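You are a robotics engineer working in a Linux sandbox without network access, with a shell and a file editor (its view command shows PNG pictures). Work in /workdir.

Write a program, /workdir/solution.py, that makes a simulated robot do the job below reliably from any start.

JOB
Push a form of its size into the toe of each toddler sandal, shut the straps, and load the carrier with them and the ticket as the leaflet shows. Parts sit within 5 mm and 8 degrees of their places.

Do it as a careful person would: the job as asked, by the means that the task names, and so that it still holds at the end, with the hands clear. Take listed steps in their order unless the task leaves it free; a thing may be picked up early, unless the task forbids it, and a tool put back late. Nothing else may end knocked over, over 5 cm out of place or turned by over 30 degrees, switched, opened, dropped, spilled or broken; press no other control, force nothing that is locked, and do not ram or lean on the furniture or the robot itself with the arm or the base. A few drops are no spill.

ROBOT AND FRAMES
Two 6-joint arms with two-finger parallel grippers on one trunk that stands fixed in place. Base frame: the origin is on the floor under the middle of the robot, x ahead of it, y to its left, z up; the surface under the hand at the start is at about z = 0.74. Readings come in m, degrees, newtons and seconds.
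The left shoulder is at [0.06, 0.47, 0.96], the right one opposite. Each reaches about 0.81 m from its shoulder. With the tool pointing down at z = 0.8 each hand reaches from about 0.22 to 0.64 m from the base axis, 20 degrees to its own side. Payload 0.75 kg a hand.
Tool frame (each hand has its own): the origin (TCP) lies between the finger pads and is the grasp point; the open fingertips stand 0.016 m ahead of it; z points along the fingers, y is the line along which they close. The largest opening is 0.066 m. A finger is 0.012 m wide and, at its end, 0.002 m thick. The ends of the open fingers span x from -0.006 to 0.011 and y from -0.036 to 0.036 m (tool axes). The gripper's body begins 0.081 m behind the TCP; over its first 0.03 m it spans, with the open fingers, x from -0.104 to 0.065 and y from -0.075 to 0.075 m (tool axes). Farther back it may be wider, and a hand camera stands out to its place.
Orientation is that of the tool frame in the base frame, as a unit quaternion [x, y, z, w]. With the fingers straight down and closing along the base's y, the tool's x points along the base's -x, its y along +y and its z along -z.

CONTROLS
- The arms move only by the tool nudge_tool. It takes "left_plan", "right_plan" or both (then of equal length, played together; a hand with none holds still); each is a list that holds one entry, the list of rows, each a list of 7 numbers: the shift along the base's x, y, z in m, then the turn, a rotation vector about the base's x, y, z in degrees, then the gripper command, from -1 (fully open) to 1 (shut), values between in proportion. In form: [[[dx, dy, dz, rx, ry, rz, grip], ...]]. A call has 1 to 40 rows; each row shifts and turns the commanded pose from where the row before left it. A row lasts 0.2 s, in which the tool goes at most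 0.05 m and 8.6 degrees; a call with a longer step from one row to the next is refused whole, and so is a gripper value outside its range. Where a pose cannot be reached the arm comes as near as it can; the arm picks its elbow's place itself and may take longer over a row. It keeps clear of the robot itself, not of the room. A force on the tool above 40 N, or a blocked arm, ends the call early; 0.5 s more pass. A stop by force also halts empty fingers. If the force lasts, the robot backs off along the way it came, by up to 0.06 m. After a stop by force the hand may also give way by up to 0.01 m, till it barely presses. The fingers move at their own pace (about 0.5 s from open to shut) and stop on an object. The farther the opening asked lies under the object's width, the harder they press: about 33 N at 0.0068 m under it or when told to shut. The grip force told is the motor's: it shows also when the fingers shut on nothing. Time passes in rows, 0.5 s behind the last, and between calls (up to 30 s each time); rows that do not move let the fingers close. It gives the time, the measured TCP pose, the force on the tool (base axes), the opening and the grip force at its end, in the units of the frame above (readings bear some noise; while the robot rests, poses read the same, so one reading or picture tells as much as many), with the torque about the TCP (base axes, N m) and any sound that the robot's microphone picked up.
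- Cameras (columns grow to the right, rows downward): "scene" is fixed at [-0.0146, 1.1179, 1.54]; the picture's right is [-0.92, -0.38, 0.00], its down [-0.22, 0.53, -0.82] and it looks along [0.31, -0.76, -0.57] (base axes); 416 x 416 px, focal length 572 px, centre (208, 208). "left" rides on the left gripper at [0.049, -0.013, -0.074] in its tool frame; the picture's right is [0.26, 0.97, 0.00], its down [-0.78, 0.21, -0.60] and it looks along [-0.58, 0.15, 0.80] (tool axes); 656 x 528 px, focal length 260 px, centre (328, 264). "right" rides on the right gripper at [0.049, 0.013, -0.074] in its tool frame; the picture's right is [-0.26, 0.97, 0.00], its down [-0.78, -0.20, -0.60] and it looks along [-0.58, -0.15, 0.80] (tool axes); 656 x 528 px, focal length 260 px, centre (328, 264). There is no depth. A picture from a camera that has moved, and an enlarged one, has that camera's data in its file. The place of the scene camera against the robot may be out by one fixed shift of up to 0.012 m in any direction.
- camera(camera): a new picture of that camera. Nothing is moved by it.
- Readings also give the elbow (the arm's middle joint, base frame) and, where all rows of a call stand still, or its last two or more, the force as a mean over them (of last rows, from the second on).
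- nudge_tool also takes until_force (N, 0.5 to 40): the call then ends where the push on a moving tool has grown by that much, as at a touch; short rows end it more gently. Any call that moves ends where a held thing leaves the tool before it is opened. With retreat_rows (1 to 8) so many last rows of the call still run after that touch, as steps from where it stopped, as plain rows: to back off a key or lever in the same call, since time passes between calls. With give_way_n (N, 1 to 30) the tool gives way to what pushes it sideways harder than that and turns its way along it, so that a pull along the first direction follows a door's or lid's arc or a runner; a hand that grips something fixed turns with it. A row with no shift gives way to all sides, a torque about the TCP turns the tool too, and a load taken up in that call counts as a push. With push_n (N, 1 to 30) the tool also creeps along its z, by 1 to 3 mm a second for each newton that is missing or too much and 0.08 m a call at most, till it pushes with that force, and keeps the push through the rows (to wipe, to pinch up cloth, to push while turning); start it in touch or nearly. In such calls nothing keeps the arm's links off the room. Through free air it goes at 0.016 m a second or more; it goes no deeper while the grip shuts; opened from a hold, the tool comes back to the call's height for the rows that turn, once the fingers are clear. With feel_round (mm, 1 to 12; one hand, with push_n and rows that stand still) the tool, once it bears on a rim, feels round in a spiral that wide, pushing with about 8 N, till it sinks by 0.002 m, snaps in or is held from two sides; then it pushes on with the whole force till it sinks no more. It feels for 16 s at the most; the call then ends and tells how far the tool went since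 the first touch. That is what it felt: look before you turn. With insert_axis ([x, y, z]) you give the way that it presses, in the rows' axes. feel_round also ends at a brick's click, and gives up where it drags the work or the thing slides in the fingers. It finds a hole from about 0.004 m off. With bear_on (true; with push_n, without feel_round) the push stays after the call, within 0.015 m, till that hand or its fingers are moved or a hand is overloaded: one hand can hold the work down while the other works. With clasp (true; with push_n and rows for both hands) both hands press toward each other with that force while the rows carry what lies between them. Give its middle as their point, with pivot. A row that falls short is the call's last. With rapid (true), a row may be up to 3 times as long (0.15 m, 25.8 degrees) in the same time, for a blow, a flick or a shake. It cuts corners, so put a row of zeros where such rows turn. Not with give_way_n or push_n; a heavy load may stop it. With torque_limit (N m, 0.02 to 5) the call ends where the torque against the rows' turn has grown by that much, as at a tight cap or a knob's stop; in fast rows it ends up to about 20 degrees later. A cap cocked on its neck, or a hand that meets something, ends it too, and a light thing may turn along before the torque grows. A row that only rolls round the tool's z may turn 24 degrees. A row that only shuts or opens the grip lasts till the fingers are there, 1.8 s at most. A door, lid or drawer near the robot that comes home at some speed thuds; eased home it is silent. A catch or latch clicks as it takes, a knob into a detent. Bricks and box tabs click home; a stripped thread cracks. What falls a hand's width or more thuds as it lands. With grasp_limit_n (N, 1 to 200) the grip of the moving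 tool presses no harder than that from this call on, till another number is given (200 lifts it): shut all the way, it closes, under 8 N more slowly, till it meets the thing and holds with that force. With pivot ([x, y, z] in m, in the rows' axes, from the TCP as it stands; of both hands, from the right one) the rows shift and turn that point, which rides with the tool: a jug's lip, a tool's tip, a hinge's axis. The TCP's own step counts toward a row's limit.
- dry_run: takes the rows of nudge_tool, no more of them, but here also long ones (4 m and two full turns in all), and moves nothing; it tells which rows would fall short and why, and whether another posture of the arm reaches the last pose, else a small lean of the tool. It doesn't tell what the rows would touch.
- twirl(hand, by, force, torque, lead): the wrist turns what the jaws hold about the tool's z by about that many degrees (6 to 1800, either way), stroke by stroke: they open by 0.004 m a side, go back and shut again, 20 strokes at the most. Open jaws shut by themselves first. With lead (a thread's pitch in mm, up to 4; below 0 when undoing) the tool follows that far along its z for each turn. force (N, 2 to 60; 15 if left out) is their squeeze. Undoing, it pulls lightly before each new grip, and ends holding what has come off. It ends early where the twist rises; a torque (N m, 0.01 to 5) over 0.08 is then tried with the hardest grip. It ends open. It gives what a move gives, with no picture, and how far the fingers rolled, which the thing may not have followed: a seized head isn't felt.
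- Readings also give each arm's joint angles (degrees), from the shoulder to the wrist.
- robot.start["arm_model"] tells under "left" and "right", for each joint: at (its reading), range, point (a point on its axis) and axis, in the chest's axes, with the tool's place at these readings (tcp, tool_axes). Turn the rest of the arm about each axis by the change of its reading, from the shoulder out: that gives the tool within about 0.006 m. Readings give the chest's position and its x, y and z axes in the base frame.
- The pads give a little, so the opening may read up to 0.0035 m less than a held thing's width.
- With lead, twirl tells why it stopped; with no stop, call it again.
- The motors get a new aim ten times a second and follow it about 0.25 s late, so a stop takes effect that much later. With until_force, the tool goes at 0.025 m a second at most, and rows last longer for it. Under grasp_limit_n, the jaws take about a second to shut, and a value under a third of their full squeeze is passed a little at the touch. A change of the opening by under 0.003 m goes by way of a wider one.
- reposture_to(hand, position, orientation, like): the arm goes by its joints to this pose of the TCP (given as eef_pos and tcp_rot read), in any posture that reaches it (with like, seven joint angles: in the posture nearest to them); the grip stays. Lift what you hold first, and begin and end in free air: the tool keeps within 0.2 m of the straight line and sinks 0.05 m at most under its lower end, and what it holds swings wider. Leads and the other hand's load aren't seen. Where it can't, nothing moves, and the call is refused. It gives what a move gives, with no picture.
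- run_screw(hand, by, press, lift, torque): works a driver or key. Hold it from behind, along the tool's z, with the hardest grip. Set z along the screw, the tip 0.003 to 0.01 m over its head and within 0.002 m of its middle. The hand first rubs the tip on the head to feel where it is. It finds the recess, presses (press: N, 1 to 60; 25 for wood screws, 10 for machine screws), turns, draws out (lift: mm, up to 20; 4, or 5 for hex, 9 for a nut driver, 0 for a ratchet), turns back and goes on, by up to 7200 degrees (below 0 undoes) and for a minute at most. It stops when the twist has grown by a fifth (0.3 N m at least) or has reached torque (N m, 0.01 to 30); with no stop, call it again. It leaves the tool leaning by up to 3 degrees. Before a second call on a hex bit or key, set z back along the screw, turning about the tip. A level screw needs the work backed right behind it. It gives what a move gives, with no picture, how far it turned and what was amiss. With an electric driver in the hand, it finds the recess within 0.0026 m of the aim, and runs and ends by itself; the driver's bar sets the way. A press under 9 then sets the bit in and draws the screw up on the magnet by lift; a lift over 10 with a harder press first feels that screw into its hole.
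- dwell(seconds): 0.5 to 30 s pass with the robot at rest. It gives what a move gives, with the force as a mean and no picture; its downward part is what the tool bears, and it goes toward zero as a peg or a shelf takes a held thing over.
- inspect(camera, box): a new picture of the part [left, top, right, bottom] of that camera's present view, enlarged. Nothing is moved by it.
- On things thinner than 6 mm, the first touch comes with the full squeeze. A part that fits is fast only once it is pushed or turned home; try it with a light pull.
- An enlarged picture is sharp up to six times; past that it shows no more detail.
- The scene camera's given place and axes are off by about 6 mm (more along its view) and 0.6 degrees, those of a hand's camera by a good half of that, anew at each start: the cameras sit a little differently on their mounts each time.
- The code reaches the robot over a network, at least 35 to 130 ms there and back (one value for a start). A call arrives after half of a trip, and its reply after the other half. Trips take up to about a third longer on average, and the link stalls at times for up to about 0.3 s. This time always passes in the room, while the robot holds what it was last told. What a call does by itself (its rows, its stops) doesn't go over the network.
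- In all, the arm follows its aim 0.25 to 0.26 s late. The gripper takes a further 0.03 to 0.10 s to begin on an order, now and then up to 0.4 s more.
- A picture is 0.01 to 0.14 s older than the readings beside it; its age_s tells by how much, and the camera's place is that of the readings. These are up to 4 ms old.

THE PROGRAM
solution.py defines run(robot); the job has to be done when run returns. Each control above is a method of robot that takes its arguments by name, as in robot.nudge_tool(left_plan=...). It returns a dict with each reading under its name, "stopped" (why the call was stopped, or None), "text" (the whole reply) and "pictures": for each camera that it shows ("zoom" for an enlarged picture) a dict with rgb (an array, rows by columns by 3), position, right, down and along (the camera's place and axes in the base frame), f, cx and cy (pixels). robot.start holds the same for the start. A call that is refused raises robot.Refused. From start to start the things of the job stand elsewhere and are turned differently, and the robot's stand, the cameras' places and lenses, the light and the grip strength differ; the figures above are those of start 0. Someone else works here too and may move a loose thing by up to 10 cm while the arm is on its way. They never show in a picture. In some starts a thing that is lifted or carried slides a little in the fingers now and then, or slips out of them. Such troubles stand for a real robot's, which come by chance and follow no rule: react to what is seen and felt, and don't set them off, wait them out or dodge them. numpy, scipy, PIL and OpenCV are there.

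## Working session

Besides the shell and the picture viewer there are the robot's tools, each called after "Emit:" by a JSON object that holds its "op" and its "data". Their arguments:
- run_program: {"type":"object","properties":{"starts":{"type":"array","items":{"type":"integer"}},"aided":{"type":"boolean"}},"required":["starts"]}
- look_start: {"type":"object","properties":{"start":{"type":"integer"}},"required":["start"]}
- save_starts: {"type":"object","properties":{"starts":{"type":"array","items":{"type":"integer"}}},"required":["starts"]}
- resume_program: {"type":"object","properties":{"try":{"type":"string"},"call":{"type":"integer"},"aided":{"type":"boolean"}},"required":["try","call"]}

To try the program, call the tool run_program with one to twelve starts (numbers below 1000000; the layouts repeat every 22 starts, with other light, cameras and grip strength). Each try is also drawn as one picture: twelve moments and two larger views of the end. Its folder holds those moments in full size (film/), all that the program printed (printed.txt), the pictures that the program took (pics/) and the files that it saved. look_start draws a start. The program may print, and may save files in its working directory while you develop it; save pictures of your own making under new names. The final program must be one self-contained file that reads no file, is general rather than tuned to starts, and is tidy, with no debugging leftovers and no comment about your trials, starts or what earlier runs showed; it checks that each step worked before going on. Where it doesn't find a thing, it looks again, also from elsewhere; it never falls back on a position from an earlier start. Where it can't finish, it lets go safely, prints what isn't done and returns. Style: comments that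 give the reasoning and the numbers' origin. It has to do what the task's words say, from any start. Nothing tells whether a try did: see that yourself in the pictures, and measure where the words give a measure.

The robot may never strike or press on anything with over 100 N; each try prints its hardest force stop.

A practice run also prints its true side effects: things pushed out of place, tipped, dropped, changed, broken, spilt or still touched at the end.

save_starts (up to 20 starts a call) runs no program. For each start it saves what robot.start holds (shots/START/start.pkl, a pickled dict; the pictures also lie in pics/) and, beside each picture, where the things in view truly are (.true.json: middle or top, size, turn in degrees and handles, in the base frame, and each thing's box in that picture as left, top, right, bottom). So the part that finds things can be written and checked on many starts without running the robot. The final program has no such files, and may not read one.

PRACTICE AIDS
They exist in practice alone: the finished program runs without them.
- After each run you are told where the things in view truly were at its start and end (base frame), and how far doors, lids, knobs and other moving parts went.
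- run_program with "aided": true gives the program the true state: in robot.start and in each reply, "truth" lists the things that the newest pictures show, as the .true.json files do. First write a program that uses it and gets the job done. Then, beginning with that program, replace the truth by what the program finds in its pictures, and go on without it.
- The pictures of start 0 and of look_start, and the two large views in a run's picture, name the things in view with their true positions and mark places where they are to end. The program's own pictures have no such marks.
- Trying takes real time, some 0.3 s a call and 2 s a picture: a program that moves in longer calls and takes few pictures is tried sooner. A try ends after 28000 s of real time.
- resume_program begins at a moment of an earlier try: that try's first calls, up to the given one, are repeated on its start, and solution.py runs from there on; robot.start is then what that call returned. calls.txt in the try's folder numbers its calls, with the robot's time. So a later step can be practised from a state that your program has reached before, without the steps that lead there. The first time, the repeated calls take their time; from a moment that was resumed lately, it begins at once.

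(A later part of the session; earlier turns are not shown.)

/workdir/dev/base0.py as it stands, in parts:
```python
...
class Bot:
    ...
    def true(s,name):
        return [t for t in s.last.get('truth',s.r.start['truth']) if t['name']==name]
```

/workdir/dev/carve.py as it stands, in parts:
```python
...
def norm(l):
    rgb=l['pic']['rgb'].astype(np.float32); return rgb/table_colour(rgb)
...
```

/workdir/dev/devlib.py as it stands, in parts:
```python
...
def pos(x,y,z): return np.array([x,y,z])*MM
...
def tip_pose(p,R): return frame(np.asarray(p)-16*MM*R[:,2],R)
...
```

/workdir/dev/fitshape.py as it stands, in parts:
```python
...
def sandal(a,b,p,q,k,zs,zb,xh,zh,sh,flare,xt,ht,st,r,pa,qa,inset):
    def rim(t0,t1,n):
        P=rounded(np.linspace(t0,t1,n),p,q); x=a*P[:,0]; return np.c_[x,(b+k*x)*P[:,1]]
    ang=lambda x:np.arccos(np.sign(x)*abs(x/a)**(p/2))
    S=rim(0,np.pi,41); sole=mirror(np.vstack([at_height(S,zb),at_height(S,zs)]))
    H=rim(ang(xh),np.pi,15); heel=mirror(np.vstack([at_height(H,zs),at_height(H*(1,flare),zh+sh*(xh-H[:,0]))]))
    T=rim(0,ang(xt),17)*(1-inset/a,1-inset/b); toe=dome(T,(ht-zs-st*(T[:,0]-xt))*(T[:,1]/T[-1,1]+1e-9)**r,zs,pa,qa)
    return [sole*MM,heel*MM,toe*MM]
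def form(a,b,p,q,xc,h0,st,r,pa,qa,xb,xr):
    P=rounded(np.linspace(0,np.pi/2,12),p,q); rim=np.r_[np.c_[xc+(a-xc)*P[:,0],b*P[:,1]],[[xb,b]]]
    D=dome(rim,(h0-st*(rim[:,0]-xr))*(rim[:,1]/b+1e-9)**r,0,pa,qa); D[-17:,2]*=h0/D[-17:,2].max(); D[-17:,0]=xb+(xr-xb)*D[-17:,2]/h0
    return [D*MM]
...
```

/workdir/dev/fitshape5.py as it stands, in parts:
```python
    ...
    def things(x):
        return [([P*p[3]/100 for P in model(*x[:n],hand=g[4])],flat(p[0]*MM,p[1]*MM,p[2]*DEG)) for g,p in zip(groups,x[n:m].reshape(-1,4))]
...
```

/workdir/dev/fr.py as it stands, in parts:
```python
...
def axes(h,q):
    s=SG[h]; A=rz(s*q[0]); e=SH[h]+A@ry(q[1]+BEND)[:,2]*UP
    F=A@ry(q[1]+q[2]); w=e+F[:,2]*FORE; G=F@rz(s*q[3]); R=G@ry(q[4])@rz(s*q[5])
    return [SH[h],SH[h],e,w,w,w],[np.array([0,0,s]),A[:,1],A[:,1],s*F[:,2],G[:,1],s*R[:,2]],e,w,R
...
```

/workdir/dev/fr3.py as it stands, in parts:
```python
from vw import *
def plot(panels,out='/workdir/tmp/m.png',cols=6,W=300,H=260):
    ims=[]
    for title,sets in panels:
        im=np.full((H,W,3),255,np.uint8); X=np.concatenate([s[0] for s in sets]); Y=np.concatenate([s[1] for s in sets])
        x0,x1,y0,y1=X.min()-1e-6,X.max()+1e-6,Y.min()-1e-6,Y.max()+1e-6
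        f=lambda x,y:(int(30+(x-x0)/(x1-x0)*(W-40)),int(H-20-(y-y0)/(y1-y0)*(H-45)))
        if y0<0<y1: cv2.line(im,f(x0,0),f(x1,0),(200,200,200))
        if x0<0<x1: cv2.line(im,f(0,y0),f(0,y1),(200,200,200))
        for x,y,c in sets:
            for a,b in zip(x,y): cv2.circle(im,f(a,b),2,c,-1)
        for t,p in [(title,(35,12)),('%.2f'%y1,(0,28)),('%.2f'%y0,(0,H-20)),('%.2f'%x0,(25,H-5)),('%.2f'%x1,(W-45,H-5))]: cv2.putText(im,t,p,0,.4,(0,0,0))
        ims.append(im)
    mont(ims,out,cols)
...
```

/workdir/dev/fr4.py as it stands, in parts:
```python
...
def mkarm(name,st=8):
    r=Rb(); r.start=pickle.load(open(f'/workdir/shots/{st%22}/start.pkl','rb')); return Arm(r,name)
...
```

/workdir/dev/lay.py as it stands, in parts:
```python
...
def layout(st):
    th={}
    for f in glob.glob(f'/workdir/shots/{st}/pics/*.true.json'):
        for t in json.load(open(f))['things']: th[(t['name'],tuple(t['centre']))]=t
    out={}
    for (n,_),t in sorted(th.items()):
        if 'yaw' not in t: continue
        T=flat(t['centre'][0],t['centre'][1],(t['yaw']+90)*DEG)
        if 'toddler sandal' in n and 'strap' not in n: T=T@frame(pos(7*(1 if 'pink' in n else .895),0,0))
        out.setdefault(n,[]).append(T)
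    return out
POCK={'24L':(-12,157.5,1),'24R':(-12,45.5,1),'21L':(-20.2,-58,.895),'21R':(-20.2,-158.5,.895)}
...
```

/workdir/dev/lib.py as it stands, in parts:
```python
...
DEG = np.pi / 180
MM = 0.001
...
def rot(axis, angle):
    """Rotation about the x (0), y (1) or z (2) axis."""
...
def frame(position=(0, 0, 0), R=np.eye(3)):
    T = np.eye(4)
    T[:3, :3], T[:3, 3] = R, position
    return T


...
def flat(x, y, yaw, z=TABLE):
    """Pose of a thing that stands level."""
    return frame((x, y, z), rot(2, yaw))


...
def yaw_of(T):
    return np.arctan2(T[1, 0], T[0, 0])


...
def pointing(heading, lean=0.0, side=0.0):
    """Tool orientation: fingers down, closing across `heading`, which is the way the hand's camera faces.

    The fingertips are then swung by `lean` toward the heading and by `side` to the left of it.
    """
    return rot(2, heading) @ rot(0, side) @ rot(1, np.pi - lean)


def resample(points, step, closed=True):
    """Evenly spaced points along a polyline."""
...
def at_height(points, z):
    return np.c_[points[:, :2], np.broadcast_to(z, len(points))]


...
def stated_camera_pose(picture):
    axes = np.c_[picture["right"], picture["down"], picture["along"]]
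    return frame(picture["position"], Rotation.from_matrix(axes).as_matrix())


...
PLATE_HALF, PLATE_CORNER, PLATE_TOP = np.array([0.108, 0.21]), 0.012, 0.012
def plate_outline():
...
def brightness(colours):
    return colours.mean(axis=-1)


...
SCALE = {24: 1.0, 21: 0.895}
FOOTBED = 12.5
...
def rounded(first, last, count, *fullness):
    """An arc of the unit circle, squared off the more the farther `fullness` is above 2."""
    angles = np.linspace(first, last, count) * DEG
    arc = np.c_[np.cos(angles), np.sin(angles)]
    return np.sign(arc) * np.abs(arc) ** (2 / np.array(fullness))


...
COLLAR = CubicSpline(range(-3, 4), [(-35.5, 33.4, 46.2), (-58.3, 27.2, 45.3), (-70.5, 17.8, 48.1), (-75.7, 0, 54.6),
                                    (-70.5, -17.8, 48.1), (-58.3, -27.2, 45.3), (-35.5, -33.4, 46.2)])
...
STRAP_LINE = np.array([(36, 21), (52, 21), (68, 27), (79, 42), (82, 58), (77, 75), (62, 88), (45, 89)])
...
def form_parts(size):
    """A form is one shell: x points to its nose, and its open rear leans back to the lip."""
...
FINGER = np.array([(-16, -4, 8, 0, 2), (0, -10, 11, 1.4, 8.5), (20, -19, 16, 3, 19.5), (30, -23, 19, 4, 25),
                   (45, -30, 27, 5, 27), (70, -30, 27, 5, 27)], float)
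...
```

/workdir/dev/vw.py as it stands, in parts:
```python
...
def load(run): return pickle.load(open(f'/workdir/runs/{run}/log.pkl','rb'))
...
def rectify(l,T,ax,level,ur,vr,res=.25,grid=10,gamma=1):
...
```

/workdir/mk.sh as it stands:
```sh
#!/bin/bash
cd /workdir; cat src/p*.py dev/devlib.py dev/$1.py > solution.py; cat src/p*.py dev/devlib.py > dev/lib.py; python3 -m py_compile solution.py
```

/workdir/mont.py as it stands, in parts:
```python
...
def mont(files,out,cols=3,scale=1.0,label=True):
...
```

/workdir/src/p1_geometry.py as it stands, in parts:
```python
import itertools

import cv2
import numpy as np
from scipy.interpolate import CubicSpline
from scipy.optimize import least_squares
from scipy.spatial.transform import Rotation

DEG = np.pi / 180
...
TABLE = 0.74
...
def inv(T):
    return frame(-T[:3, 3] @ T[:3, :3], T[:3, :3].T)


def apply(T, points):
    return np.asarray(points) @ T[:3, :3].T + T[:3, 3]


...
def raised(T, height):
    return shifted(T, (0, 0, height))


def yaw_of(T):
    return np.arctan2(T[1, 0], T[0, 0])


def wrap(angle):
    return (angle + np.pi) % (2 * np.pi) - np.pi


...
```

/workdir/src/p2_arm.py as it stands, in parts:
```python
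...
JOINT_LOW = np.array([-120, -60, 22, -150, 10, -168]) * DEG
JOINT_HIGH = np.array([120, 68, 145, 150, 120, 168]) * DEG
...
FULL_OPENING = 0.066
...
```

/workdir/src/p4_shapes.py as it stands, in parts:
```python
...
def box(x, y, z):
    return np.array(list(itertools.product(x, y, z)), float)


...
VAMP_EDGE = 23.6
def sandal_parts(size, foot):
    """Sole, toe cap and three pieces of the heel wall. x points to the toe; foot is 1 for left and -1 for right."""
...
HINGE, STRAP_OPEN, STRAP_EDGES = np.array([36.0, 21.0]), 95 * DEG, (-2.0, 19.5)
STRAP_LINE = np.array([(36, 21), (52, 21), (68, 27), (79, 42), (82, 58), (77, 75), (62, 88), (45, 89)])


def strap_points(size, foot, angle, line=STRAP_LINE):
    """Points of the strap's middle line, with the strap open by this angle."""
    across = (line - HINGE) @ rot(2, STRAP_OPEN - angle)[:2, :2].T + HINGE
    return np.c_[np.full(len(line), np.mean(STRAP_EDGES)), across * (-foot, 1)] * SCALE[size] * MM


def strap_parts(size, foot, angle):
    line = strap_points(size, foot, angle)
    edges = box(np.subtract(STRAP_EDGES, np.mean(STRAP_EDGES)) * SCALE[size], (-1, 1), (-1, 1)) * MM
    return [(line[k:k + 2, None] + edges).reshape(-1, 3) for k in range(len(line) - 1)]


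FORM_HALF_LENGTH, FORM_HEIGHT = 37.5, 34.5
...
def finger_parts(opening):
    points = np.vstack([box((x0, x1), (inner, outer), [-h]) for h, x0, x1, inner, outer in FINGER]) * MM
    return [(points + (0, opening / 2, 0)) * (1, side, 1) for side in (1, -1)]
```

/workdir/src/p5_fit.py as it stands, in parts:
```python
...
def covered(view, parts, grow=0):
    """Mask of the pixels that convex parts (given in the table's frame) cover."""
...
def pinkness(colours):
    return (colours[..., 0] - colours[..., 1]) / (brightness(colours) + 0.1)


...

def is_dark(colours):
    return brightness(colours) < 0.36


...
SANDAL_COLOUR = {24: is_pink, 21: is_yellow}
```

```bash
cd /workdir && cat > dev/ins.py <<'EOF'
from fr4 import *
from scipy.spatial import ConvexHull
from scipy.optimize import differential_evolution
def finger_sdf(P,opening):  # mm, tool frame
    h=-P[...,2]; u=np.abs(P[...,1])-opening/2; x=P[...,0]
    x0,x1,inn,out=(np.interp(h,FINGER[:,0],FINGER[:,c]) for c in (1,2,3,4))
    d=np.stack([np.maximum(x0-x,x-x1)*.93,np.maximum(inn-u,(u-out)*np.where(h<30,.89,1)),-16-h],-1)
    f=np.linalg.norm(np.maximum(d,0),axis=-1)+np.minimum(d.max(-1),0)
    for lo,hi in (((-30,-75,68),(22,75,90)),((22,-25,62),(66,25,100)),((-120,-25,92),(-42,25,145))):
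        Q=np.stack([x,P[...,1],h],-1); d=np.maximum(np.array(lo)-Q,Q-np.array(hi)); f=np.minimum(f,np.linalg.norm(np.maximum(d,0),axis=-1)+np.minimum(d.max(-1),0)-4)
    return f
def sandal_pts(size,foot=1):
    k=SCALE[size]; P=[]
    t=np.linspace(-3,3,41); top=COLLAR(t); P.append(np.c_[top,np.full(len(t),3)])
    bot=at_height(top*(1.113,.98,1)+(4.1,0,0),16.6)
    for s in np.linspace(0,1,9)[1:]:
        Q=top+(bot-top)*s; r=np.full(len(t),1.5); r[[0,-1]]=3; P.append(np.c_[Q,r][[0,2,4,6,8,10,14,20,26,30,32,34,36,38,40]])
    arch=rounded(0,180,41,3.65,2.2)
    for x,w,h in (24.5,34,38),(33,33.8,34),(43,33,31.5),(53,31,28):
        P.append(np.c_[np.full(41,x),arch[:,0]*w-foot*4.8*max((x-19)/62.4,0)**2.35,13.6+arch[:,1]*(h-.5),np.full(41,1.7)])
    line=resample(np.vstack([STRAP_LINE,[(42,97)]]),3,False)
    for x in np.linspace(-1,18.5,6): P.append(np.c_[np.full(len(line),x),-foot*line[:,0],line[:,1],np.full(len(line),1.5)])
    for x in np.linspace(-1,18.5,6):
        for s in (1,-1): P.append([[x,s*35,19,2.5],[x,s*35,15,2.5]])
    P=np.vstack(P)*k; return P[:,:3],P[:,3]
class Case:
    def __init__(s,size,lean,flip):
        s.k=SCALE[size]; s.P,s.r=sandal_pts(size); s.lean=lean; s.flip=flip; s.F=form_parts(size)[0]/MM
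        eq=ConvexHull(s.F).equations; keep=[]
        for e in eq:
            if all(e[:3]@f[:3]<.995 for f in keep): keep.append(e)
        s.eq=np.array(keep); s.op=51.6*s.k
    def poses(s,x):
        roll,pitch,gx,y,n0,n1,e1,n2,e2=x; k=s.k
        lg=(s.lean+pitch)*DEG; own=-lg if s.flip else lg
        tz=2+max(8*np.sin(own),-4*np.sin(own))
        R=pointing(np.pi*s.flip,own); G=frame(np.array([gx*k,0,tz])-16*R[:,2],R)
        Rf=rot(0,-roll*DEG)@rot(1,pitch*DEG); low=(s.F@Rf.T)[:,2].min()
        W=np.array([(n0,55),(n1,e1),(n2,e2)]); W=np.vstack([np.linspace(W[0],W[1],6,endpoint=False),np.linspace(W[1],W[2],6)])
        O=np.c_[(W[:,0]-37.5)*k,np.full(len(W),y),FOOTBED*k+W[:,1]-low]
        return Rf,O,G
    def clear(s,x,detail=False):
        Rf,O,G=s.poses(x); Q=(s.P[None]-O[:,None])@Rf
        near=np.abs(Q[...,2]-15)<32; dF=((Q[near]@s.eq[:,:3].T+s.eq[:,3]).max(-1)-np.broadcast_to(s.r,near.shape)[near]).min()
        T=(Q-G[:3,3])@G[:3,:3]; dH=(finger_sdf(T,s.op)-s.r).min(); dO=(finger_sdf(T[-3:],s.op+5)-s.r).min()
        dO2=(finger_sdf(T,s.op+5)-s.r).min()
        if detail: return dF,dH,dO,dO2
        return min(dF,dH,dO2+1.5)
def solve(size,lean,flip,rmax=15,nmin=32,emax=8):
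    c=Case(size,lean,flip)
    r=differential_evolution(lambda x:-c.clear(x)+.02*x[8]+.01*abs(x[0])+.01*abs(x[1]),[(-rmax*0,rmax),(-5,20),(-6,6),(-3,3),(5,40),(10,45),(2,40),(nmin,50),(1.5,emax)],popsize=8,maxiter=50,seed=0,polish=False,tol=1e-3)
    print(size,lean,flip,r.x.round(1),np.round(c.clear(r.x,True),1),flush=True)
if __name__=='__main__':
    for lean in (-30,-20,-10,0,10,20,30,40): solve(int(sys.argv[1]),lean,lean<0)
EOF
cd dev; export OMP_NUM_THREADS=1; time (python3 ins.py 21 > ../tmp/a.txt & python3 ins.py 24 > ../tmp/b.txt; wait); echo 'roll,pitch,gx,y,n0,n1,e1,n2,e2'; cat ../tmp/a.txt ../tmp/b.txt
```

```text
roll,pitch,gx,y,n0,n1,e1,n2,e2
21 -30 True [14.9 -3.7  5.7  1.5 20.1 20.7  8.2 32.5  6. ] [2.3 2.2 1.3 0.8]
21 -20 True [14.9 -4.1  5.8  1.6 20.  20.6  7.9 32.4  5.6] [2.3 3.1 1.3 1.1]
21 -10 True [15.  -4.2 -2.5  1.1 19.4 20.9  5.1 32.1  5.5] [2.5 3.2 1.  1. ]
21 0 False [15.   6.1  1.5  0.6 19.1 20.5  4.3 36.7  5.7] [2.5 2.6 1.  1. ]
21 10 False [15.  10.7 -0.  -0.1 19.3 19.7 20.6 34.1  1.8] [2.4 3.2 1.  1. ]
21 20 False [14.7 19.1 -0.5 -1.7 13.7 20.4 15.8 32.6  4.5] [3.2 3.4 1.7 1.7]
21 30 False [14.9 19.3  2.8 -2.  13.1 20.8 15.6 33.6  3.2] [3.3 3.4 2.  2. ]
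21 40 False [ 2.4 19.5  3.9 -2.5 28.2 13.8 26.5 35.9  2.5] [2.6 3.2 3.1 3.1]
24 -30 True [15.  -4.5  4.8  1.6 20.6 19.   5.6 32.2  6.2] [2.6 3.3 1.4 1.1]
24 -20 True [15.  -2.6  2.6  0.9 17.9 20.8 10.6 34.4  6. ] [2.8 3.7 1.5 1.4]
24 -10 True [15.  -0.6  2.3  0.4 17.2 21.8 10.7 35.4  6.4] [3.  3.7 1.8 1.5]
24 0 False [14.9 11.   3.1 -0.4 18.5 20.6  3.9 35.7  3.4] [2.9 3.9 2.4 1.4]
24 10 False [14.9 17.  -2.9 -1.1 14.6 20.2 18.9 33.1  3.2] [3.2 3.3 1.9 1.9]
24 20 False [14.8 16.9 -2.8 -2.1 11.5 17.6 24.2 34.6  1.6] [3.2 3.3 1.7 1.7]
24 30 False [14.2 19.3  2.  -2.2 10.5 21.6 16.7 32.6  5.1] [3.8 3.8 2.6 2.6]
24 40 False [ 2.7 19.9  3.1 -2.1 20.8 13.9 28.9 36.1  2.3] [2.9 3.  3.  3. ]
real	2m59.301s
user	5m29.051s
sys	0m24.922s
```

```bash
cd /workdir/dev && cat > lay3.py <<'EOF'
from lay import *
for st in range(22):
    Y=layout(st); C=Y['sandal carrier'][0]; A=[mkarm('left',st),mkarm('right',st)]; out=[]
    for n,(x,y,k) in POCK.items():
        foot=1 if n[-1]=='L' else -1; T=C@frame(pos(x,y,7)); r=''
        for a in A:
            ok=[l for l in range(-40,61,5) if any(all(a.solve(T@tip_pose(pos(xx,0,z),rot(0,-foot*15*DEG)@pointing(fl*np.pi,(-l if fl else l)*DEG))) is not None for xx,z in((0,18),(-20,70))) for fl in(0,1))]
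            r+=a.name[0].upper()+('%3d..%3d'%(min(ok),max(ok)) if ok else '    -   ')+' '
        out.append(r)
    print('%2d'%st,'%.2f %5.2f %4.0f'%(C[0,3],C[1,3],yaw_of(C)/DEG),' | '.join(out))
EOF
python3 lay3.py
```

```text
 0 0.55  0.09    0 L-20.. 60 R    -     | L 10.. 60 R    -     | L 10.. 60 R    -     | L    -    R  0.. 60 
 1 0.58  0.02    3 L-10.. 60 R    -     | L 45.. 60 R    -     | L    -    R 50.. 60  | L    -    R  0.. 60 
 2 0.54 -0.05    5 L-15.. 60 R    -     | L    -    R 10.. 60  | L    -    R 10.. 60  | L    -    R-20.. 60 
 3 0.53  0.01 -177 L    -    R-40..  5  | L-40..-35 R-40..-40  | L-40..-35 R    -     | L-40.. 10 R    -    
 4 0.58  0.01   -8 L  0.. 60 R    -     | L 35.. 60 R    -     | L 35.. 60 R    -     | L    -    R-15.. 60 
 5 0.58  0.02   -7 L  0.. 60 R    -     | L 35.. 60 R    -     | L 35.. 60 R    -     | L    -    R-10.. 60 
 6 0.53 -0.10    2 L -5.. 60 R    -     | L    -    R  0.. 60  | L    -    R  0.. 60  | L    -    R-30.. 25 
 7 0.54  0.04   -6 L-15.. 60 R    -     | L 15.. 60 R    -     | L 15.. 60 R    -     | L    -    R-20.. 60 
 8 0.53  0.03    2 L-25.. 60 R    -     | L 20.. 60 R    -     | L 20.. 60 R 30.. 60  | L    -    R-15.. 60 
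 9 0.56 -0.06    3 L -5.. 60 R    -     | L    -    R 15.. 60  | L    -    R 15.. 60  | L    -    R-15.. 60 
10 0.51  0.13    0 L-35.. 20 R    -     | L-10.. 60 R    -     | L-15.. 60 R    -     | L    -    R -5.. 60 
11 0.56 -0.01   -5 L -5.. 60 R    -     | L 40.. 60 R    -     | L 45.. 50 R 30.. 60  | L    -    R-20.. 60 
12 0.56  0.12    7 L-30.. 60 R    -     | L 10.. 60 R    -     | L  5.. 60 R    -     | L    -    R 15.. 60 
13 0.52  0.02    2 L-25.. 60 R    -     | L 25.. 60 R 30.. 55  | L 20.. 60 R 25.. 60  | L    -    R-20.. 60 
14 0.55 -0.05    4 L-10.. 60 R    -     | L    -    R 15.. 60  | L    -    R 10.. 60  | L    -    R-15.. 60 
15 0.51 -0.07    0 L-15.. 60 R    -     | L    -    R  0.. 60  | L    -    R  0.. 60  | L    -    R-35.. 60 
16 0.55  0.01   -3 L-10.. 60 R    -     | L 30.. 60 R    -     | L 30.. 60 R 35.. 60  | L    -    R-20.. 60 
17 0.60 -0.16    0 L 35.. 60 R    -     | L    -    R  5.. 60  | L    -    R  5.. 60  | L    -    R-15.. 30 
18 0.54  0.02   -4 L-15.. 60 R    -     | L 25.. 60 R    -     | L 20.. 60 R 35.. 60  | L    -    R-20.. 60 
19 0.50  0.03    0 L-30.. 60 R    -     | L 10.. 60 R 35.. 50  | L  5.. 60 R 25.. 60  | L    -    R-25.. 60 
20 0.46  0.02 -179 L    -    R-40.. 25  | L-40..-10 R-40..-30  | L-40..-15 R-40..-35  | L-40.. 30 R    -    
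21 0.52  0.04   -2 L-25.. 60 R    -     | L 15.. 60 R    -     | L 10.. 60 R 45.. 60  | L    -    R-20.. 60 
```

```bash
cd /workdir && python3 - <<'EOF'
import re
s=open('src/p1_geometry.py').read()
s=s.replace('''import itertools

import cv2
import numpy as np
from scipy.interpolate import CubicSpline
from scipy.optimize import least_squares
from scipy.spatial.transform import Rotation
''','''import copy
import functools
import itertools

import cv2
import numpy as np
from scipy.interpolate import CubicSpline
from scipy.optimize import least_squares
from scipy.spatial import ConvexHull
from scipy.spatial.transform import Rotation
''')
s=s.replace('''def yaw_of(T):''','''def backed(T, distance):
    """The tool's pose drawn back along its fingers."""
    return T @ frame((0, 0, -distance))


def mm(*values):
    return np.array(values, float) * MM


def yaw_of(T):''')
s=s.replace('''def wrap(angle):''','''def tilt_of(T):
    return np.arccos(np.clip(T[2, 2], -1, 1))


def wrap(angle):''')
open('src/p1_geometry.py','w').write(s)
EOF
cat > src/p6_things.py <<'EOF'


# ---------------------------------------------------------------- room to move

# The hand behind the fingers (mm, tool axes), measured in pictures of one hand taken by the other:
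# rail, camera, camera bracket, motor, wrist. Each is grown by 4 mm, since it swings more than the tips do.
HAND_BODY = [box((x0 - 4, x1 + 4), (-y - 4, y + 4), (4 - near, -4 - far)) * MM for x0, x1, y, near, far in [
    (-30, 22, 75, 68, 90), (22, 66, 25, 62, 100), (-120, -42, 25, 92, 145), (-42, 28, 32, 90, 200), (-45, 45, 45, 160, 245)]]
TIP_EDGE = mm((-4, 0, 16), (8, 0, 16))


class Solid:
    """A union of convex parts, kept as their face planes."""

    def __init__(self, parts=()):
        self.corners, self.faces = np.vstack([np.zeros((0, 3)), *parts]), []
        for part in parts:
            planes = ConvexHull(part).equations
            alike = np.triu(planes[:, :3] @ planes[:, :3].T > 0.997, 1).any(axis=0)
            self.faces.append(planes[~alike].astype(np.float32))

    def joined(self, other, pose):
        both = Solid()
        both.corners = np.vstack([self.corners, apply(pose, other.corners)])
        both.faces = self.faces + [(planes @ inv(pose)).astype(np.float32) for planes in other.faces]
        return both

    def lowest(self, poses):
        poses = np.asarray(poses)
        return (poses[:, 2, :3] @ self.corners.T).min(axis=1) + poses[:, 2, 3]

    def room(self, poses, beads, enough=0.03):
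        """At each pose, the distance to the nearest of the beads (x, y, z, radius), up to `enough`."""
        poses = np.asarray(poses)
        local = ((beads[:, :3] - poses[:, None, :3, 3]) @ poses[:, :3, :3]).astype(np.float32)
        low, high = self.corners.min(axis=0) - enough, self.corners.max(axis=0) + enough
        which, bead = np.nonzero(np.all((local > low) & (local < high), axis=-1))
        points = np.vstack([local[which, bead].T, np.ones(len(bead), np.float32)])
        room = np.full(len(poses), enough)
        np.minimum.at(room, which, np.min([(planes @ points).max(axis=0) for planes in self.faces], axis=0) - beads[bead, 3])
        return room


@functools.lru_cache(None)
def hand_solid(opening_mm):
    fingers = finger_parts(opening_mm * MM)
    return Solid([piece for finger in fingers for piece in (finger[:8], finger[4:])] + HAND_BODY)


def hand(opening):
    return hand_solid(round(opening / MM))


BODY = Solid(HAND_BODY)


def beads(line, radius, step):
    """Balls (x, y, z, radius) strung along a polyline."""
    points = resample(np.asarray(line, float), step, closed=False)
    return np.c_[points, np.full(len(points), radius)]


def ring(half_x, half_y, z):
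    return [(x * half_x, y * half_y, z) for x, y in [(1, 1), (-1, 1), (-1, -1), (1, -1), (1, 1)]]


def tips_at(point, R):
    """The tool's pose with the lower corner of the fingertips' edge at the point; near upright, its middle."""
    share = np.clip(0.5 - 3 * R[2, 0], 0, 1)
    return frame(point - R @ (TIP_EDGE[0] + share * (TIP_EDGE[1] - TIP_EDGE[0])), R)


def leaning(lean, turned):
    """The tips swung toward +x by `lean`, with the hand's camera facing +x or, if `turned`, -x."""
    return pointing(np.pi, -lean) if turned else pointing(0, lean)


def awkwardness(lean, turned):
    """A hand is best tilted some 20 degrees with its camera underneath: the long bracket is then out of the way."""
    return abs((-lean if turned else lean) - 20 * DEG) / (40 * DEG)


# ---------------------------------------------------------------- things

class Thing:
    """Something on the table: its outline, beads that fill it for clearances, and the holds it offers.

    A hold is (tool pose in the thing's frame, cost).
    """
    name, pose, parts, own_beads, holds = "", None, (), None, ()

    @property
    def beads(self):
        return np.c_[apply(self.pose, self.own_beads[:, :3]), self.own_beads[:, 3]]

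    @property
    def bulk(self):
        return self.parts

    @functools.cached_property
    def solid(self):
        return Solid(self.bulk)

    def at(self, pose):
        moved = copy.copy(self)
        moved.pose = pose
        return moved


class Sandal(Thing):
    approach_opening, grip_force, held_opening = 0.026, 200, (0.002, 0.009)

    def __init__(self, size, foot, pose=None):
        self.size, self.foot, self.pose, self.scale = size, foot, pose, SCALE[size]
        self.name = f"sandal {size} {'L' if foot > 0 else 'R'}"
        self.parts, self.strap = sandal_parts(size, foot), STRAP_OPEN
        self.colours = SANDAL_COLOUR[size], is_ground
        collar = COLLAR(np.linspace(-3, 3, 25))
        seam = at_height(collar * (1.113, 0.98, 1) + (4.1, 0, 0), 16.6)
        arch = rounded(0, 180, 25, 3.65, 2.2)
        lines = [beads(collar, 3, 4), beads([collar[0], seam[0]], 3, 3), beads([collar[-1], seam[-1]], 3, 3),
                 beads((2 * collar + seam) / 3, 1.5, 7), beads((collar + 2 * seam) / 3, 1.5, 7),
                 beads([(-80, 0, 36), (-92, 0, 43)], 6, 5),                                     # pull tab
                 *[beads([(0, y, 19), (18, y, 19)], 2.5, 4) for y in (-35, 35)],                # hinge and catch
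                 beads(np.c_[np.full(25, VAMP_EDGE + 1), arch * (34, 37.5) + (0, 13.6)], 1.7, 3)]
        sole, toe = self.parts[:2]
        self.body_beads = np.vstack([np.vstack(lines) * self.scale * MM,
                                     np.c_[np.vstack([sole[30:90], toe[:-13:2]]), np.zeros(132)]])
        # One finger inside the heel wall and one outside, 16 mm down from its edge: a thin wall between
        # flat pads can take the full squeeze, and neither strap nor toe is covered.
        self.holds = []
        for place, lean, turned in itertools.product((-2.6, 2.6, -1.7, 1.7), np.arange(-40, 41, 10) * DEG, (0, 1)):
            along = COLLAR(place, 1) * np.sign(place)
            R = rot(2, np.arctan2(along[1], along[0])) @ leaning(lean, turned)
            tips = COLLAR(place) * self.scale * MM - mm(0, 0, 16)
            self.holds.append((backed(frame(tips, R), 0.016), awkwardness(lean, turned) + (abs(place) < 2) * 1.5))

    @property
    def own_beads(self):
        line = strap_points(self.size, self.foot, self.strap, np.vstack([STRAP_LINE, STRAP_TAB]))
        return np.vstack([self.body_beads] + [beads(line + mm(x * self.scale, 0, 0), 1.5 * MM, 4 * MM) for x in (-9.5, 0, 9.5)])

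    @property
    def bulk(self):
        return self.parts + strap_parts(self.size, self.foot, self.strap)


class Form(Thing):
    # The walls slope, so that a hard squeeze shoots the form out of the fingers.
    grip_force = 8

    def __init__(self, size, pose=None):
        self.size, self.pose, self.scale, self.name = size, pose, SCALE[size], f"form {size}"
        self.parts, self.width = form_parts(size), 0.0516 * SCALE[size]
        self.colours = is_dark, lambda colours: brightness(colours) > 0.4
        self.approach_opening = self.width + 0.013
        self.held_opening = self.width - 0.0045, self.width + 0.002
        shell = self.parts[0]
        self.own_beads = np.vstack([np.c_[shell, np.zeros(len(shell))], beads(shell[-9:], 0, 2.5 * MM)])
        # Across the widest place, just above the rim, where the walls are steepest.
        self.slants = [(lean, turned) for lean in np.arange(-40, 41, 5) * DEG for turned in (0, 1)
                       if (-lean if turned else lean) > -22 * DEG]
        self.holds = [(tips_at(mm(-4 * self.scale, 0, 2), leaning(lean, turned)), awkwardness(lean, turned))
                      for lean, turned in self.slants]


class Ticket(Thing):
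    """The origin is at the middle of the lower edge, x square to the card. Both faces are printed alike."""
    name, approach_opening, grip_force, held_opening = "ticket", FULL_OPENING, 12, (0.044, 0.056)
    parts = [box((-1, 1), (-27, 27), (0, 75)) * MM]
    own_beads = np.vstack([beads([(0, -26, z), (0, 26, z)], 1, 6) for z in np.linspace(1, 74, 12)]) * MM

    def __init__(self, pose=None):
        self.pose, self.colours = pose, (is_orange, lambda colours: ~is_orange(colours))
        # By the side edges: only so can the hand lie back toward its shoulder, which the far stand needs.
        self.holds = [(frame(mm(0, 0, 62), pointing((face + skew) * DEG, lean * DEG)), abs(skew) / 10 + abs(lean - 40) / 40)
                      for face in (0, 180) for skew in range(-20, 21, 5) for lean in range(0, 71, 10)]


class Stand(Thing):
    """The ticket's stand; the card rests 7.5 mm above the table in it."""
    name, seat = "stand", frame(mm(0, 0, 7.5))
    parts = [box((-25, 25), (-40, 40), (0, 8)) * MM, box((-9, 9), (-32, 32), (0, 24)) * MM]
    own_beads = np.vstack([beads(ring(25, 40, 8), 0, 7), beads(ring(9, 32, 24), 0, 7)]) * MM


class Carrier(Thing):
    name = "carrier"
    # Where the sandals' origins and the ticket's lower edge belong, measured in calibrated close-ups.
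    pockets = {(24, 1): frame(mm(-12, 157.5, 7)), (24, -1): frame(mm(-12, 45.5, 7)),
               (21, 1): frame(mm(-20.2, -58, 7)), (21, -1): frame(mm(-20.2, -158.5, 7))}
    slot, holder_top = frame(mm(89.3, -111.3, 12)), 0.028
    holder = box((80.3, 98.3), (-143.3, -79.3), (12, 28)) * MM
    parts = [np.vstack([at_height(plate_outline()[0][::2], z) for z in (0, PLATE_TOP)]), holder]
    own_beads = np.vstack([beads(ring(108, 210, 12), 0, 7), beads(np.add(ring(9, 32, 28), (89.3, -111.3, 0)), 0, 5)]) * MM

    def place_of(self, sandal):
        return self.pose @ self.pockets[sandal.size, sandal.foot]
EOF
python3 - <<'EOF'
s=open('/workdir/src/p4_shapes.py').read()
s=s.replace('''(62, 88), (45, 89)])
''','''(62, 88), (45, 89)])
STRAP_TAB = (42, 97)
''')
open('/workdir/src/p4_shapes.py','w').write(s)
s=open('/workdir/src/p5_fit.py').read()
s=s.replace('''def is_dark(''','''def is_orange(colours):
    return (pinkness(colours) > 0.45) & (colours[..., 2] < 1.1 * colours[..., 1])


def is_dark(''')
open('/workdir/src/p5_fit.py','w').write(s)
EOF
cat > src/p7_plan.py <<'EOF'


# ---------------------------------------------------------------- planning

def risk(room):
    """The cost of passing something this closely; the hand's scatter is about a millimetre."""
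    return 10 * np.exp(-room / (1.5 * MM))


def strain(arm, poses):
    """A cost for coming near the ends of the working range; infinite beyond them."""
    joints = [arm.solve(T, 0.5 * DEG) for T in poses]
    if any(q is None for q in joints):
        return np.inf
    return np.exp(-min(np.min(joints - JOINT_LOW), np.min(JOINT_HIGH - joints)) / (4 * DEG))


def approach(T):
    """The way out from a hold: up till the tips are free, then back along the fingers, so that the camera sees the thing."""
    return [T, raised(T, 0.012), raised(T, 0.025), backed(raised(T, 0.025), 0.04)]


def way_out(solid, T, obstacles, axes, rise):
    """Climb from T in small steps, each time stepping aside (along `axes`) to where there is most room.

    Returns the poses and the least room on the way. Backward, it is the way in.
    """
    sidesteps = np.array(list(itertools.product((0, -2, 2, -4, -6), (0, -1, 1), [3.0]))) * MM
    penalty = 0.12 * np.linalg.norm(sidesteps[:, :2], axis=1)
    way, least = [T], solid.room([T], obstacles, 0.012)[0]
    while way[-1][2, 3] < T[2, 3] + rise and least > -2 * MM:
        options = np.repeat(way[-1][None], len(sidesteps), axis=0)
        options[:, :3, 3] += sidesteps @ axes.T
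        room = solid.room(options, obstacles, 0.008)
        best = np.argmax(room - penalty)
        way.append(options[best])
        least = min(least, room[best])
    return way, least


class Planner:
    """Chooses arms, holds and ways, from where the things are believed to be."""

    def __init__(self, arms):
        self.arms, self.carrier, self.things = arms, Carrier(), []

    def obstacles(self, *without):
        return np.vstack([np.zeros((0, 4))] + [thing.beads for thing in [self.carrier] + self.things if thing not in without])

    def body_is_free(self, poses):
        """The hand's body stays above the level of the carrier's top."""
        return BODY.lowest(poses).min() > TABLE + PLATE_TOP - 6 * MM

    def access(self, arm, thing, pose, index, obstacles):
        """The cost of taking the thing up from this pose, or putting it down there, by one of its holds."""
        way = approach(pose @ thing.holds[index][0])
        cost = strain(arm, [way[0], raised(way[0], 0.07), way[-1]])
        if cost == np.inf or not self.body_is_free(way[:1]):
            return np.inf
        room = hand(thing.approach_opening).room(way, obstacles).min()
        return cost + risk(room) + thing.holds[index][1] / 2 if room > 1.5 * MM else np.inf

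    def accesses(self, thing, pose):
        """All usable (arm, hold) with their costs."""
        obstacles = np.vstack([self.obstacles(thing), thing.at(pose).beads])
        costs = {(arm, index): self.access(arm, thing, pose, index, obstacles)
                 for arm in self.arms for index in range(len(thing.holds))}
        return {key: cost for key, cost in costs.items() if cost < np.inf}

    def insertion(self, arm, form, sandal, hold, attitudes):
        """The cheapest way to bring a held form into the mouth of the toe: (cost, tool poses from the release upward).

        The fingers have to pass between the heel wall's posts and the open strap, which takes the hand
        rolled away from the strap or leaning well back. The form is let go 3 mm above the footbed.
        """
        best = np.inf, None
        solid = hand(form.width + 2 * MM).joined(form.solid, inv(hold))
        obstacles = self.obstacles(form)
        obstacles = obstacles[np.linalg.norm(obstacles[:, :3] - sandal.pose[:3, 3], axis=1) < 0.25]
        for roll, pitch in attitudes:
            R = rot(0, -sandal.foot * roll) @ rot(1, pitch)
            height = FOOTBED * sandal.scale * MM + 3 * MM - form.solid.lowest([frame(R=R)])[0]
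            releases = [sandal.pose @ frame(((nose - FORM_HALF_LENGTH) * sandal.scale * MM, y * MM, height), R) @ hold
                        for nose in (34, 37, 40, 43) for y in (0, -1.5, 1.5)]
            if arm.solve(releases[0]) is None:
                continue
            room = solid.room(releases, obstacles, 0.006)
            fuss = abs(roll) / (20 * DEG) + abs(pitch) / (30 * DEG)
            if risk(room.max()) + fuss > best[0]:
                continue
            way, room = way_out(solid, releases[room.argmax()], obstacles, sandal.pose[:3, :3], 0.054)
            cost = 2 * risk(room) + fuss + strain(arm, [way[0], way[len(way) // 2], way[-1], raised(way[-1], 0.02)])
            if cost < best[0]:
                best = cost, way, room, roll, pitch
        return best

    def insertions(self, form, sandal):
        """For each (arm, hold), the cost of the insertion that it allows."""
        costs = {(arm, index): self.insertion(arm, form, sandal, hold, FORM_ATTITUDES)[0] + cost / 2
                 for arm in self.arms for index, (hold, cost) in enumerate(form.holds)}
        return {key: cost for key, cost in costs.items() if cost < 15}


FORM_ATTITUDES = [(roll * DEG, pitch * DEG) for roll in (16, 9, 0, -7) for pitch in (0, 9, 18)]
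EOF
echo > dev/e0.py; ./mk.sh e0; cd dev; cat > pl1.py <<'EOF'
from lay import *
import time
def world(st):
    Y=layout(st); P=Planner([mkarm('left',st),mkarm('right',st)]); P.carrier.pose=Y['sandal carrier'][0]
    S=[Sandal(sz,f,Y[f"{'pink' if sz==24 else 'yellow'} {'left' if f>0 else 'right'} toddler sandal"][0]) for sz in(24,21) for f in(1,-1)]
    F=[Form(sz,T) for sz,n in((24,'large'),(21,'small')) for T in Y[n+' toe form']]
    stand=Stand(); stand.pose=Y['lot ticket'][0]; tk=Ticket(stand.pose@Stand.seat)
    P.things=S+F+[stand,tk]; return P,S,F,tk
if __name__=='__main__':
  for st in map(int,sys.argv[1:]):
    P,S,F,tk=world(st)
    for s,f in zip(S,F):
        t=time.time(); A=P.accesses(s,s.pose); B=P.accesses(s,P.carrier.place_of(s)); t1=time.time()-t
        s.pose=P.carrier.place_of(s); t=time.time()
        R=[(P.insertion(a,f,s,h,FORM_ATTITUDES),a.name[0],np.round(f.slants[i][0]/DEG),f.slants[i][1]) for a in P.arms for i,(h,c) in enumerate(f.holds)]
        R=sorted([r for r in R if r[0][0]<99],key=lambda r:r[0][0])
        print(st,s.name,len(A),len(B),len(set(A)&set(B)),'%.1fs %.1fs'%(t1,time.time()-t),len(R),' '.join('[%s%d%s c%.1f room%.1f r%d p%d]'%(r[1],r[2],'t'*r[3],r[0][0],r[0][2]*1e3,round(r[0][3]/DEG),round(r[0][4]/DEG)) for r in R[:3]),flush=True)
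        s.strap=0; P.things.remove(f)
EOF
export OMP_NUM_THREADS=1; time python3 pl1.py 8 1 3
```

```text
8 sandal 24 L 27 31 0 0.1s 1.2s 23 [l25 c3.6 room3.3 r16 p18] [l30 c3.6 room3.3 r16 p18] [l35 c3.6 room3.3 r16 p18]
8 sandal 24 R 16 16 8 0.1s 0.4s 10 [l40 c3.6 room3.9 r16 p18] [l35 c7.7 room1.8 r16 p9] [l30 c14.1 room0.6 r16 p0]
8 sandal 21 L 31 9 9 0.1s 0.6s 11 [l40 c4.5 room2.9 r16 p18] [l35 c4.8 room2.9 r16 p18] [l30 c5.1 room2.5 r16 p9]
8 sandal 21 R 31 26 0 0.1s 1.1s 21 [r35 c3.8 room3.2 r16 p18] [r40 c3.8 room3.2 r16 p18] [r30 c4.4 room2.9 r16 p18]
1 sandal 24 L 34 26 0 0.1s 0.8s 20 [l35 c3.6 room3.3 r16 p18] [l30 c3.6 room3.3 r16 p18] [l25 c3.6 room3.3 r16 p18]
1 sandal 24 R 32 8 8 0.1s 0.2s 5 [l40 c16.0 room0.4 r0 p9] [l35 c34.7 room-0.8 r9 p0] [l30 c36.4 room-0.9 r-7 p0]
1 sandal 21 L 26 0 0 0.1s 0.2s 3 [r40 c10.8 room1.0 r0 p9] [r35 c37.3 room-0.9 r-7 p0] [r30 c45.3 room-1.2 r-7 p0]
1 sandal 21 R 23 15 0 0.1s 0.7s 14 [r40 c3.8 room3.2 r16 p18] [r35 c3.8 room3.2 r16 p18] [r30 c4.4 room2.9 r16 p18]
3 sandal 24 L 34 12 12 0.1s 1.2s 22 [r5t c3.8 room3.0 r16 p9] [r20t c3.8 room3.2 r16 p18] [r10t c3.8 room3.0 r16 p9]
3 sandal 24 R 34 2 2 0.1s 0.5s 11 [l-20t c11.3 room1.1 r16 p18] [l-30t c11.4 room1.1 r16 p9] [l-15 c11.5 room1.1 r16 p18]
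3 sandal 21 L 31 0 0 0.1s 0.4s 5 [l-40t c13.9 room0.7 r16 p0] [l-30t c14.7 room0.6 r16 p9] [l-35t c14.8 room0.6 r16 p9]
3 sandal 21 R 20 15 7 0.0s 1.3s 24 [l20t c4.4 room2.8 r16 p18] [l25 c4.5 room2.9 r16 p18] [l30 c4.5 room2.9 r16 p18]
real	0m10.285s
user	0m9.902s
sys	0m0.156s
```

```bash
cd /workdir && python3 - <<'EOF'
s=open('src/p6_things.py').read()
s=s.replace('''itertools.product((-2.6, 2.6, -1.7, 1.7), np.arange(-40, 41, 10) * DEG, (0, 1)):''','''itertools.product((-2.45, 2.45, -1.7, 1.7), np.arange(-50, 51, 10) * DEG, (0, 1)):''')
s=s.replace('''            tips = COLLAR(place) * self.scale * MM - mm(0, 0, 16)
            self.holds.append((backed(frame(tips, R), 0.016), awkwardness(lean, turned) + (abs(place) < 2) * 1.5))''','''            pinched = frame(COLLAR(place) * self.scale * MM - mm(0, 0, 8), R)
            self.holds.append((backed(pinched, 7 * MM), awkwardness(lean, turned) + (abs(place) < 2) * 1.5))''')
s=s.replace("np.arange(-40, 41, 5) * DEG for turned","np.arange(-45, 46, 5) * DEG for turned")
open('src/p6_things.py','w').write(s)
EOF
./mk.sh e0; cd dev; cat > pl2.py <<'EOF'
from pl1 import *
for st in map(int,sys.argv[1:]):
    P,S,F,tk=world(st); C=P.carrier.pose; obs=P.obstacles(P.carrier); line='%2d (%.2f %5.2f)'%(st,C[0,3],C[1,3])
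    sol=Solid(Carrier.parts[:1])
    for dy in (0,-42,42):
        P,S,F,tk=world(st); P.carrier.pose=C@frame(mm(0,dy,0)); free=sol.room([P.carrier.pose],obs)[0]; line+=' | %3d free%3.0f:'%(dy,free*1e3)
        for s,f in zip(S,F):
            mid=s in S[1:3] or s is S[0]
            B=P.accesses(s,P.carrier.place_of(s)); s.pose=P.carrier.place_of(s)
            if mid:
                R=[P.insertion(a,f,s,h,FORM_ATTITUDES) for a in P.arms for i,(h,c) in enumerate(f.holds)]; r=min(R,key=lambda r:r[0])
                line+=' %3.1f/%4.1f'%(min(B.values(),default=9),r[2]*1e3 if r[0]<99 else -9)
            s.strap=0; P.things.remove(f)
        A=P.accesses(tk,tk.pose); B=P.accesses(tk,P.carrier.pose@Carrier.slot); both=set(A)&set(B)
        fl=P.accesses(tk,P.carrier.pose@Carrier.slot@frame(R=rot(2,np.pi)))
        line+=' T%4.1f'%min([A[k]+B[k] for k in both]+[A[k]+fl[k] for k in set(A)&set(fl)],default=99)
    print(line,flush=True)
EOF
export OMP_NUM_THREADS=1; time (python3 pl2.py $(seq 0 10) > ../tmp/a.txt & python3 pl2.py $(seq 11 21) > ../tmp/b.txt; wait); cat ../tmp/a.txt ../tmp/b.txt
```

```text
 0 (0.55  0.09) |   0 free 30: 0.3/ 3.3 0.3/ 4.1 0.7/ 2.9 T99.0 | -42 free  0: 0.3/ 3.3 0.3/ 3.9 0.8/ 2.9 T99.0 |  42 free 30: 0.3/ 3.3 0.3/ 4.1 0.4/ 2.9 T99.0
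 1 (0.58  0.02) |   0 free 28: 0.3/ 3.3 0.4/ 0.4 9.0/ 1.0 T 5.4 | -42 free 10: 0.3/ 3.3 3.1/ 0.4 0.6/ 1.0 T 1.7 |  42 free 28: 0.3/ 3.3 0.3/ 1.2 9.0/ 2.9 T99.0
 2 (0.54 -0.05) |   0 free 30: 0.3/ 3.3 0.4/ 4.1 0.4/ 2.9 T 0.5 | -42 free 30: 0.3/ 3.3 0.4/ 4.1 0.4/ 2.9 T 0.5 |  42 free 30: 0.3/ 3.3 0.4/ 3.9 0.4/ 2.9 T 0.5
 3 (0.53  0.01) |   0 free 30: 0.7/ 3.0 2.0/ 1.1 9.0/ 0.7 T 2.9 | -42 free 27: 0.8/ 3.0 1.1/ 2.0 0.7/ 0.9 T99.0 |  42 free 18: 0.7/ 3.2 9.0/ 1.3 9.0/ 0.9 T 1.1
 4 (0.58  0.01) |   0 free 30: 0.3/ 3.3 0.4/ 0.4 1.0/ 1.0 T99.0 | -42 free 28: 0.3/ 3.3 2.9/ 0.4 0.4/ 1.0 T 5.2 |  42 free 13: 0.3/ 3.3 0.4/ 1.8 9.0/ 2.9 T99.0
 5 (0.58  0.02) |   0 free 30: 0.3/ 3.3 0.4/ 0.4 9.0/ 1.0 T 2.1 | -42 free 30: 0.3/ 3.3 2.9/ 0.4 0.5/ 1.0 T 0.6 |  42 free 16: 0.3/ 3.3 0.4/ 1.8 9.0/ 2.9 T99.0
 6 (0.53 -0.10) |   0 free 25: 0.3/ 3.3 0.3/ 4.1 0.3/ 2.9 T 0.4 | -42 free  0: 0.4/ 3.3 0.3/ 4.1 0.3/ 2.9 T 0.4 |  42 free 30: 0.3/ 3.3 0.4/ 4.1 0.4/ 2.9 T 0.4
 7 (0.54  0.04) |   0 free 30: 0.3/ 3.3 0.3/ 3.9 0.6/ 2.9 T 0.7 | -42 free  7: 0.3/ 3.3 0.4/ 1.2 0.4/ 2.9 T 0.5 |  42 free 30: 0.3/ 3.3 0.3/ 4.1 0.5/ 2.9 T 2.5
 8 (0.53  0.03) |   0 free 30: 0.3/ 3.3 0.3/ 3.9 0.4/ 2.9 T 1.5 | -42 free 30: 0.3/ 3.3 0.4/ 3.9 0.4/ 2.9 T 1.5 |  42 free 26: 0.3/ 3.3 0.3/ 4.1 0.7/ 2.9 T 2.3
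 9 (0.56 -0.06) |   0 free 30: 0.3/ 3.3 0.6/ 4.1 0.4/ 2.9 T 2.5 | -42 free 30: 0.4/ 3.3 0.4/ 4.1 0.4/ 2.9 T 2.5 |  42 free  4: 0.3/ 3.3 0.4/ 1.8 0.4/ 2.1 T 2.5
10 (0.51  0.13) |   0 free 30: 0.3/ 3.3 0.3/ 4.1 0.2/ 2.9 T 5.8 | -42 free 30: 0.3/ 3.3 0.3/ 4.1 0.4/ 2.9 T 2.0 |  42 free 13: 0.3/ 0.4 0.3/ 4.1 0.2/ 2.9 T99.0
11 (0.56 -0.01) |   0 free 30: 0.3/ 3.3 0.4/ 0.4 0.4/ 1.0 T 0.5 | -42 free  1: 0.3/ 3.3 2.9/ 4.1 0.4/ 2.9 T 0.4 |  42 free 30: 0.3/ 3.3 0.3/ 1.8 0.8/ 2.9 T 1.5
12 (0.56  0.12) |   0 free 30: 0.3/ 3.3 0.3/ 4.1 0.6/ 2.9 T99.0 | -42 free -1: 0.3/ 3.3 0.3/ 3.9 9.0/ 2.9 T99.0 |  42 free  2: 0.3/ 3.3 0.3/ 4.1 0.3/ 2.9 T99.0
13 (0.52  0.02) |   0 free 30: 0.3/ 3.3 0.3/ 3.9 0.4/ 2.9 T 0.6 | -42 free 30: 0.3/ 3.3 0.4/ 4.1 0.4/ 2.9 T 0.6 |  42 free  2: 0.3/ 3.3 0.3/ 4.1 0.6/ 2.9 T 1.3
14 (0.55 -0.05) |   0 free 30: 0.3/ 3.3 0.5/ 4.1 0.4/ 2.9 T 0.5 | -42 free 15: 0.3/ 3.3 0.4/ 4.1 0.4/ 2.9 T 0.4 |  42 free 24: 0.3/ 3.3 0.4/ 3.9 0.4/ 2.1 T 0.5
15 (0.51 -0.07) |   0 free 27: 0.3/ 3.3 0.4/ 4.1 0.2/ 2.9 T 0.4 | -42 free  0: 0.3/ 3.3 0.3/ 4.1 0.3/ 2.9 T 0.4 |  42 free 27: 0.3/ 3.3 0.4/ 4.1 0.4/ 2.9 T 0.4
16 (0.55  0.01) |   0 free 30: 0.3/ 3.3 0.4/ 0.4 0.4/ 1.0 T 0.6 | -42 free 22: 0.3/ 3.3 0.6/ 3.9 0.4/ 2.9 T 0.5 |  42 free 30: 0.3/ 3.3 0.3/ 3.9 1.0/ 2.9 T 2.0
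17 (0.60 -0.16) |   0 free 26: 9.0/ 0.4 0.4/ 4.1 0.4/ 2.9 T 0.4 | -42 free 12: 2.9/ 0.0 0.3/ 4.1 0.3/ 2.9 T 0.4 |  42 free 24: 3.0/ 3.9 0.5/ 4.1 0.4/ 2.9 T 0.4
18 (0.54  0.02) |   0 free 30: 0.3/ 3.3 0.3/ 3.9 0.4/ 2.9 T 0.5 | -42 free  0: 0.3/ 3.3 0.4/ 3.9 0.4/ 2.9 T 0.4 |  42 free  2: 0.3/ 3.3 0.3/ 4.1 0.7/ 2.9 T 1.8
19 (0.50  0.03) |   0 free 26: 0.3/ 3.3 0.3/ 4.1 0.4/ 2.9 T 0.5 | -42 free -3: 0.3/ 3.3 0.3/ 4.1 0.4/ 2.9 T 0.5 |  42 free 13: 0.3/ 3.3 0.3/ 4.1 0.4/ 2.9 T 0.9
20 (0.46  0.02) |   0 free 23: 0.4/ 3.3 1.0/ 2.6 0.5/ 0.9 T 2.4 | -42 free -0: 0.5/ 3.3 0.8/ 3.0 0.3/ 2.2 T99.0 |  42 free  0: 0.4/ 3.2 1.2/ 2.4 0.7/ 0.9 T 0.8
21 (0.52  0.04) |   0 free 30: 0.3/ 3.3 0.3/ 4.1 0.5/ 2.9 T 1.7 | -42 free 30: 0.3/ 3.3 0.3/ 3.9 0.4/ 2.9 T 1.6 |  42 free 16: 0.3/ 2.2 0.3/ 4.1 0.4/ 2.9 T 2.8
real	1m39.907s
user	3m5.246s
sys	0m0.239s
```

```bash
cd /workdir/dev && python3 - <<'EOF'
from lay import *
names=set()
for st in range(22):
    for f in glob.glob(f'/workdir/shots/{st}/pics/*.true.json'):
        for t in json.load(open(f))['things']: names.add(t['name'])
print(names)
ims=[]
for st in range(22):
    p=pickle.load(open(f'/workdir/shots/{st}/start.pkl','rb'))['pictures']['scene']
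    l=dict(pic=p,pose=stated_camera_pose(p))
    im=rectify(l,flat(0,0,0),(0,1),0,(150,950),(-650,650),res=4.5,grid=100)
    cv2.putText(im,str(st),(60,30),0,.7,(0,255,255),2); ims.append(im)
    Y=layout(st); T=Y['lot ticket'][0]; print(st,T[:2,3].round(2),round(yaw_of(T)/DEG),end='; ')
mont(ims,'/workdir/tmp/m.png',8,1.25)
EOF
```

```text
{'pink right toddler sandal', 'sandal carrier', 'large toe form', 'yellow right toddler sandal', 'pink left toddler sandal strap', 'lot ticket', 'pink right toddler sandal strap', 'roll of size stickers', 'ticket stand', 'yellow right toddler sandal strap', 'pink left toddler sandal', 'small toe form', 'yellow left toddler sandal', 'leaflet', 'yellow left toddler sandal strap'}
0 [ 0.74 -0.18] 32; 1 [ 0.74 -0.29] 5; 2 [ 0.68 -0.39] 23; 3 [ 0.67 -0.33] 5; 4 [ 0.78 -0.31] 28; 5 [ 0.57 -0.31] -31; 6 [ 0.62 -0.46] 36; 7 [ 0.7  -0.25] -10; 8 [ 0.69 -0.25] -35; 9 [ 0.74 -0.32] -33; 10 [ 0.65 -0.23] -19; 11 [ 0.7 -0.4] 25; 12 [ 0.73 -0.19] -32; 13 [ 0.73 -0.3 ] 37; 14 [ 0.74 -0.37] 13; 15 [ 0.67 -0.36] -10; 16 [ 0.73 -0.31] 4; 17 [ 0.7  -0.47] 20; 18 [ 0.67 -0.26] 31; 19 [ 0.74 -0.29] 20; 20 [ 0.68 -0.21] -12; 21 [ 0.74 -0.23] 5; 
```

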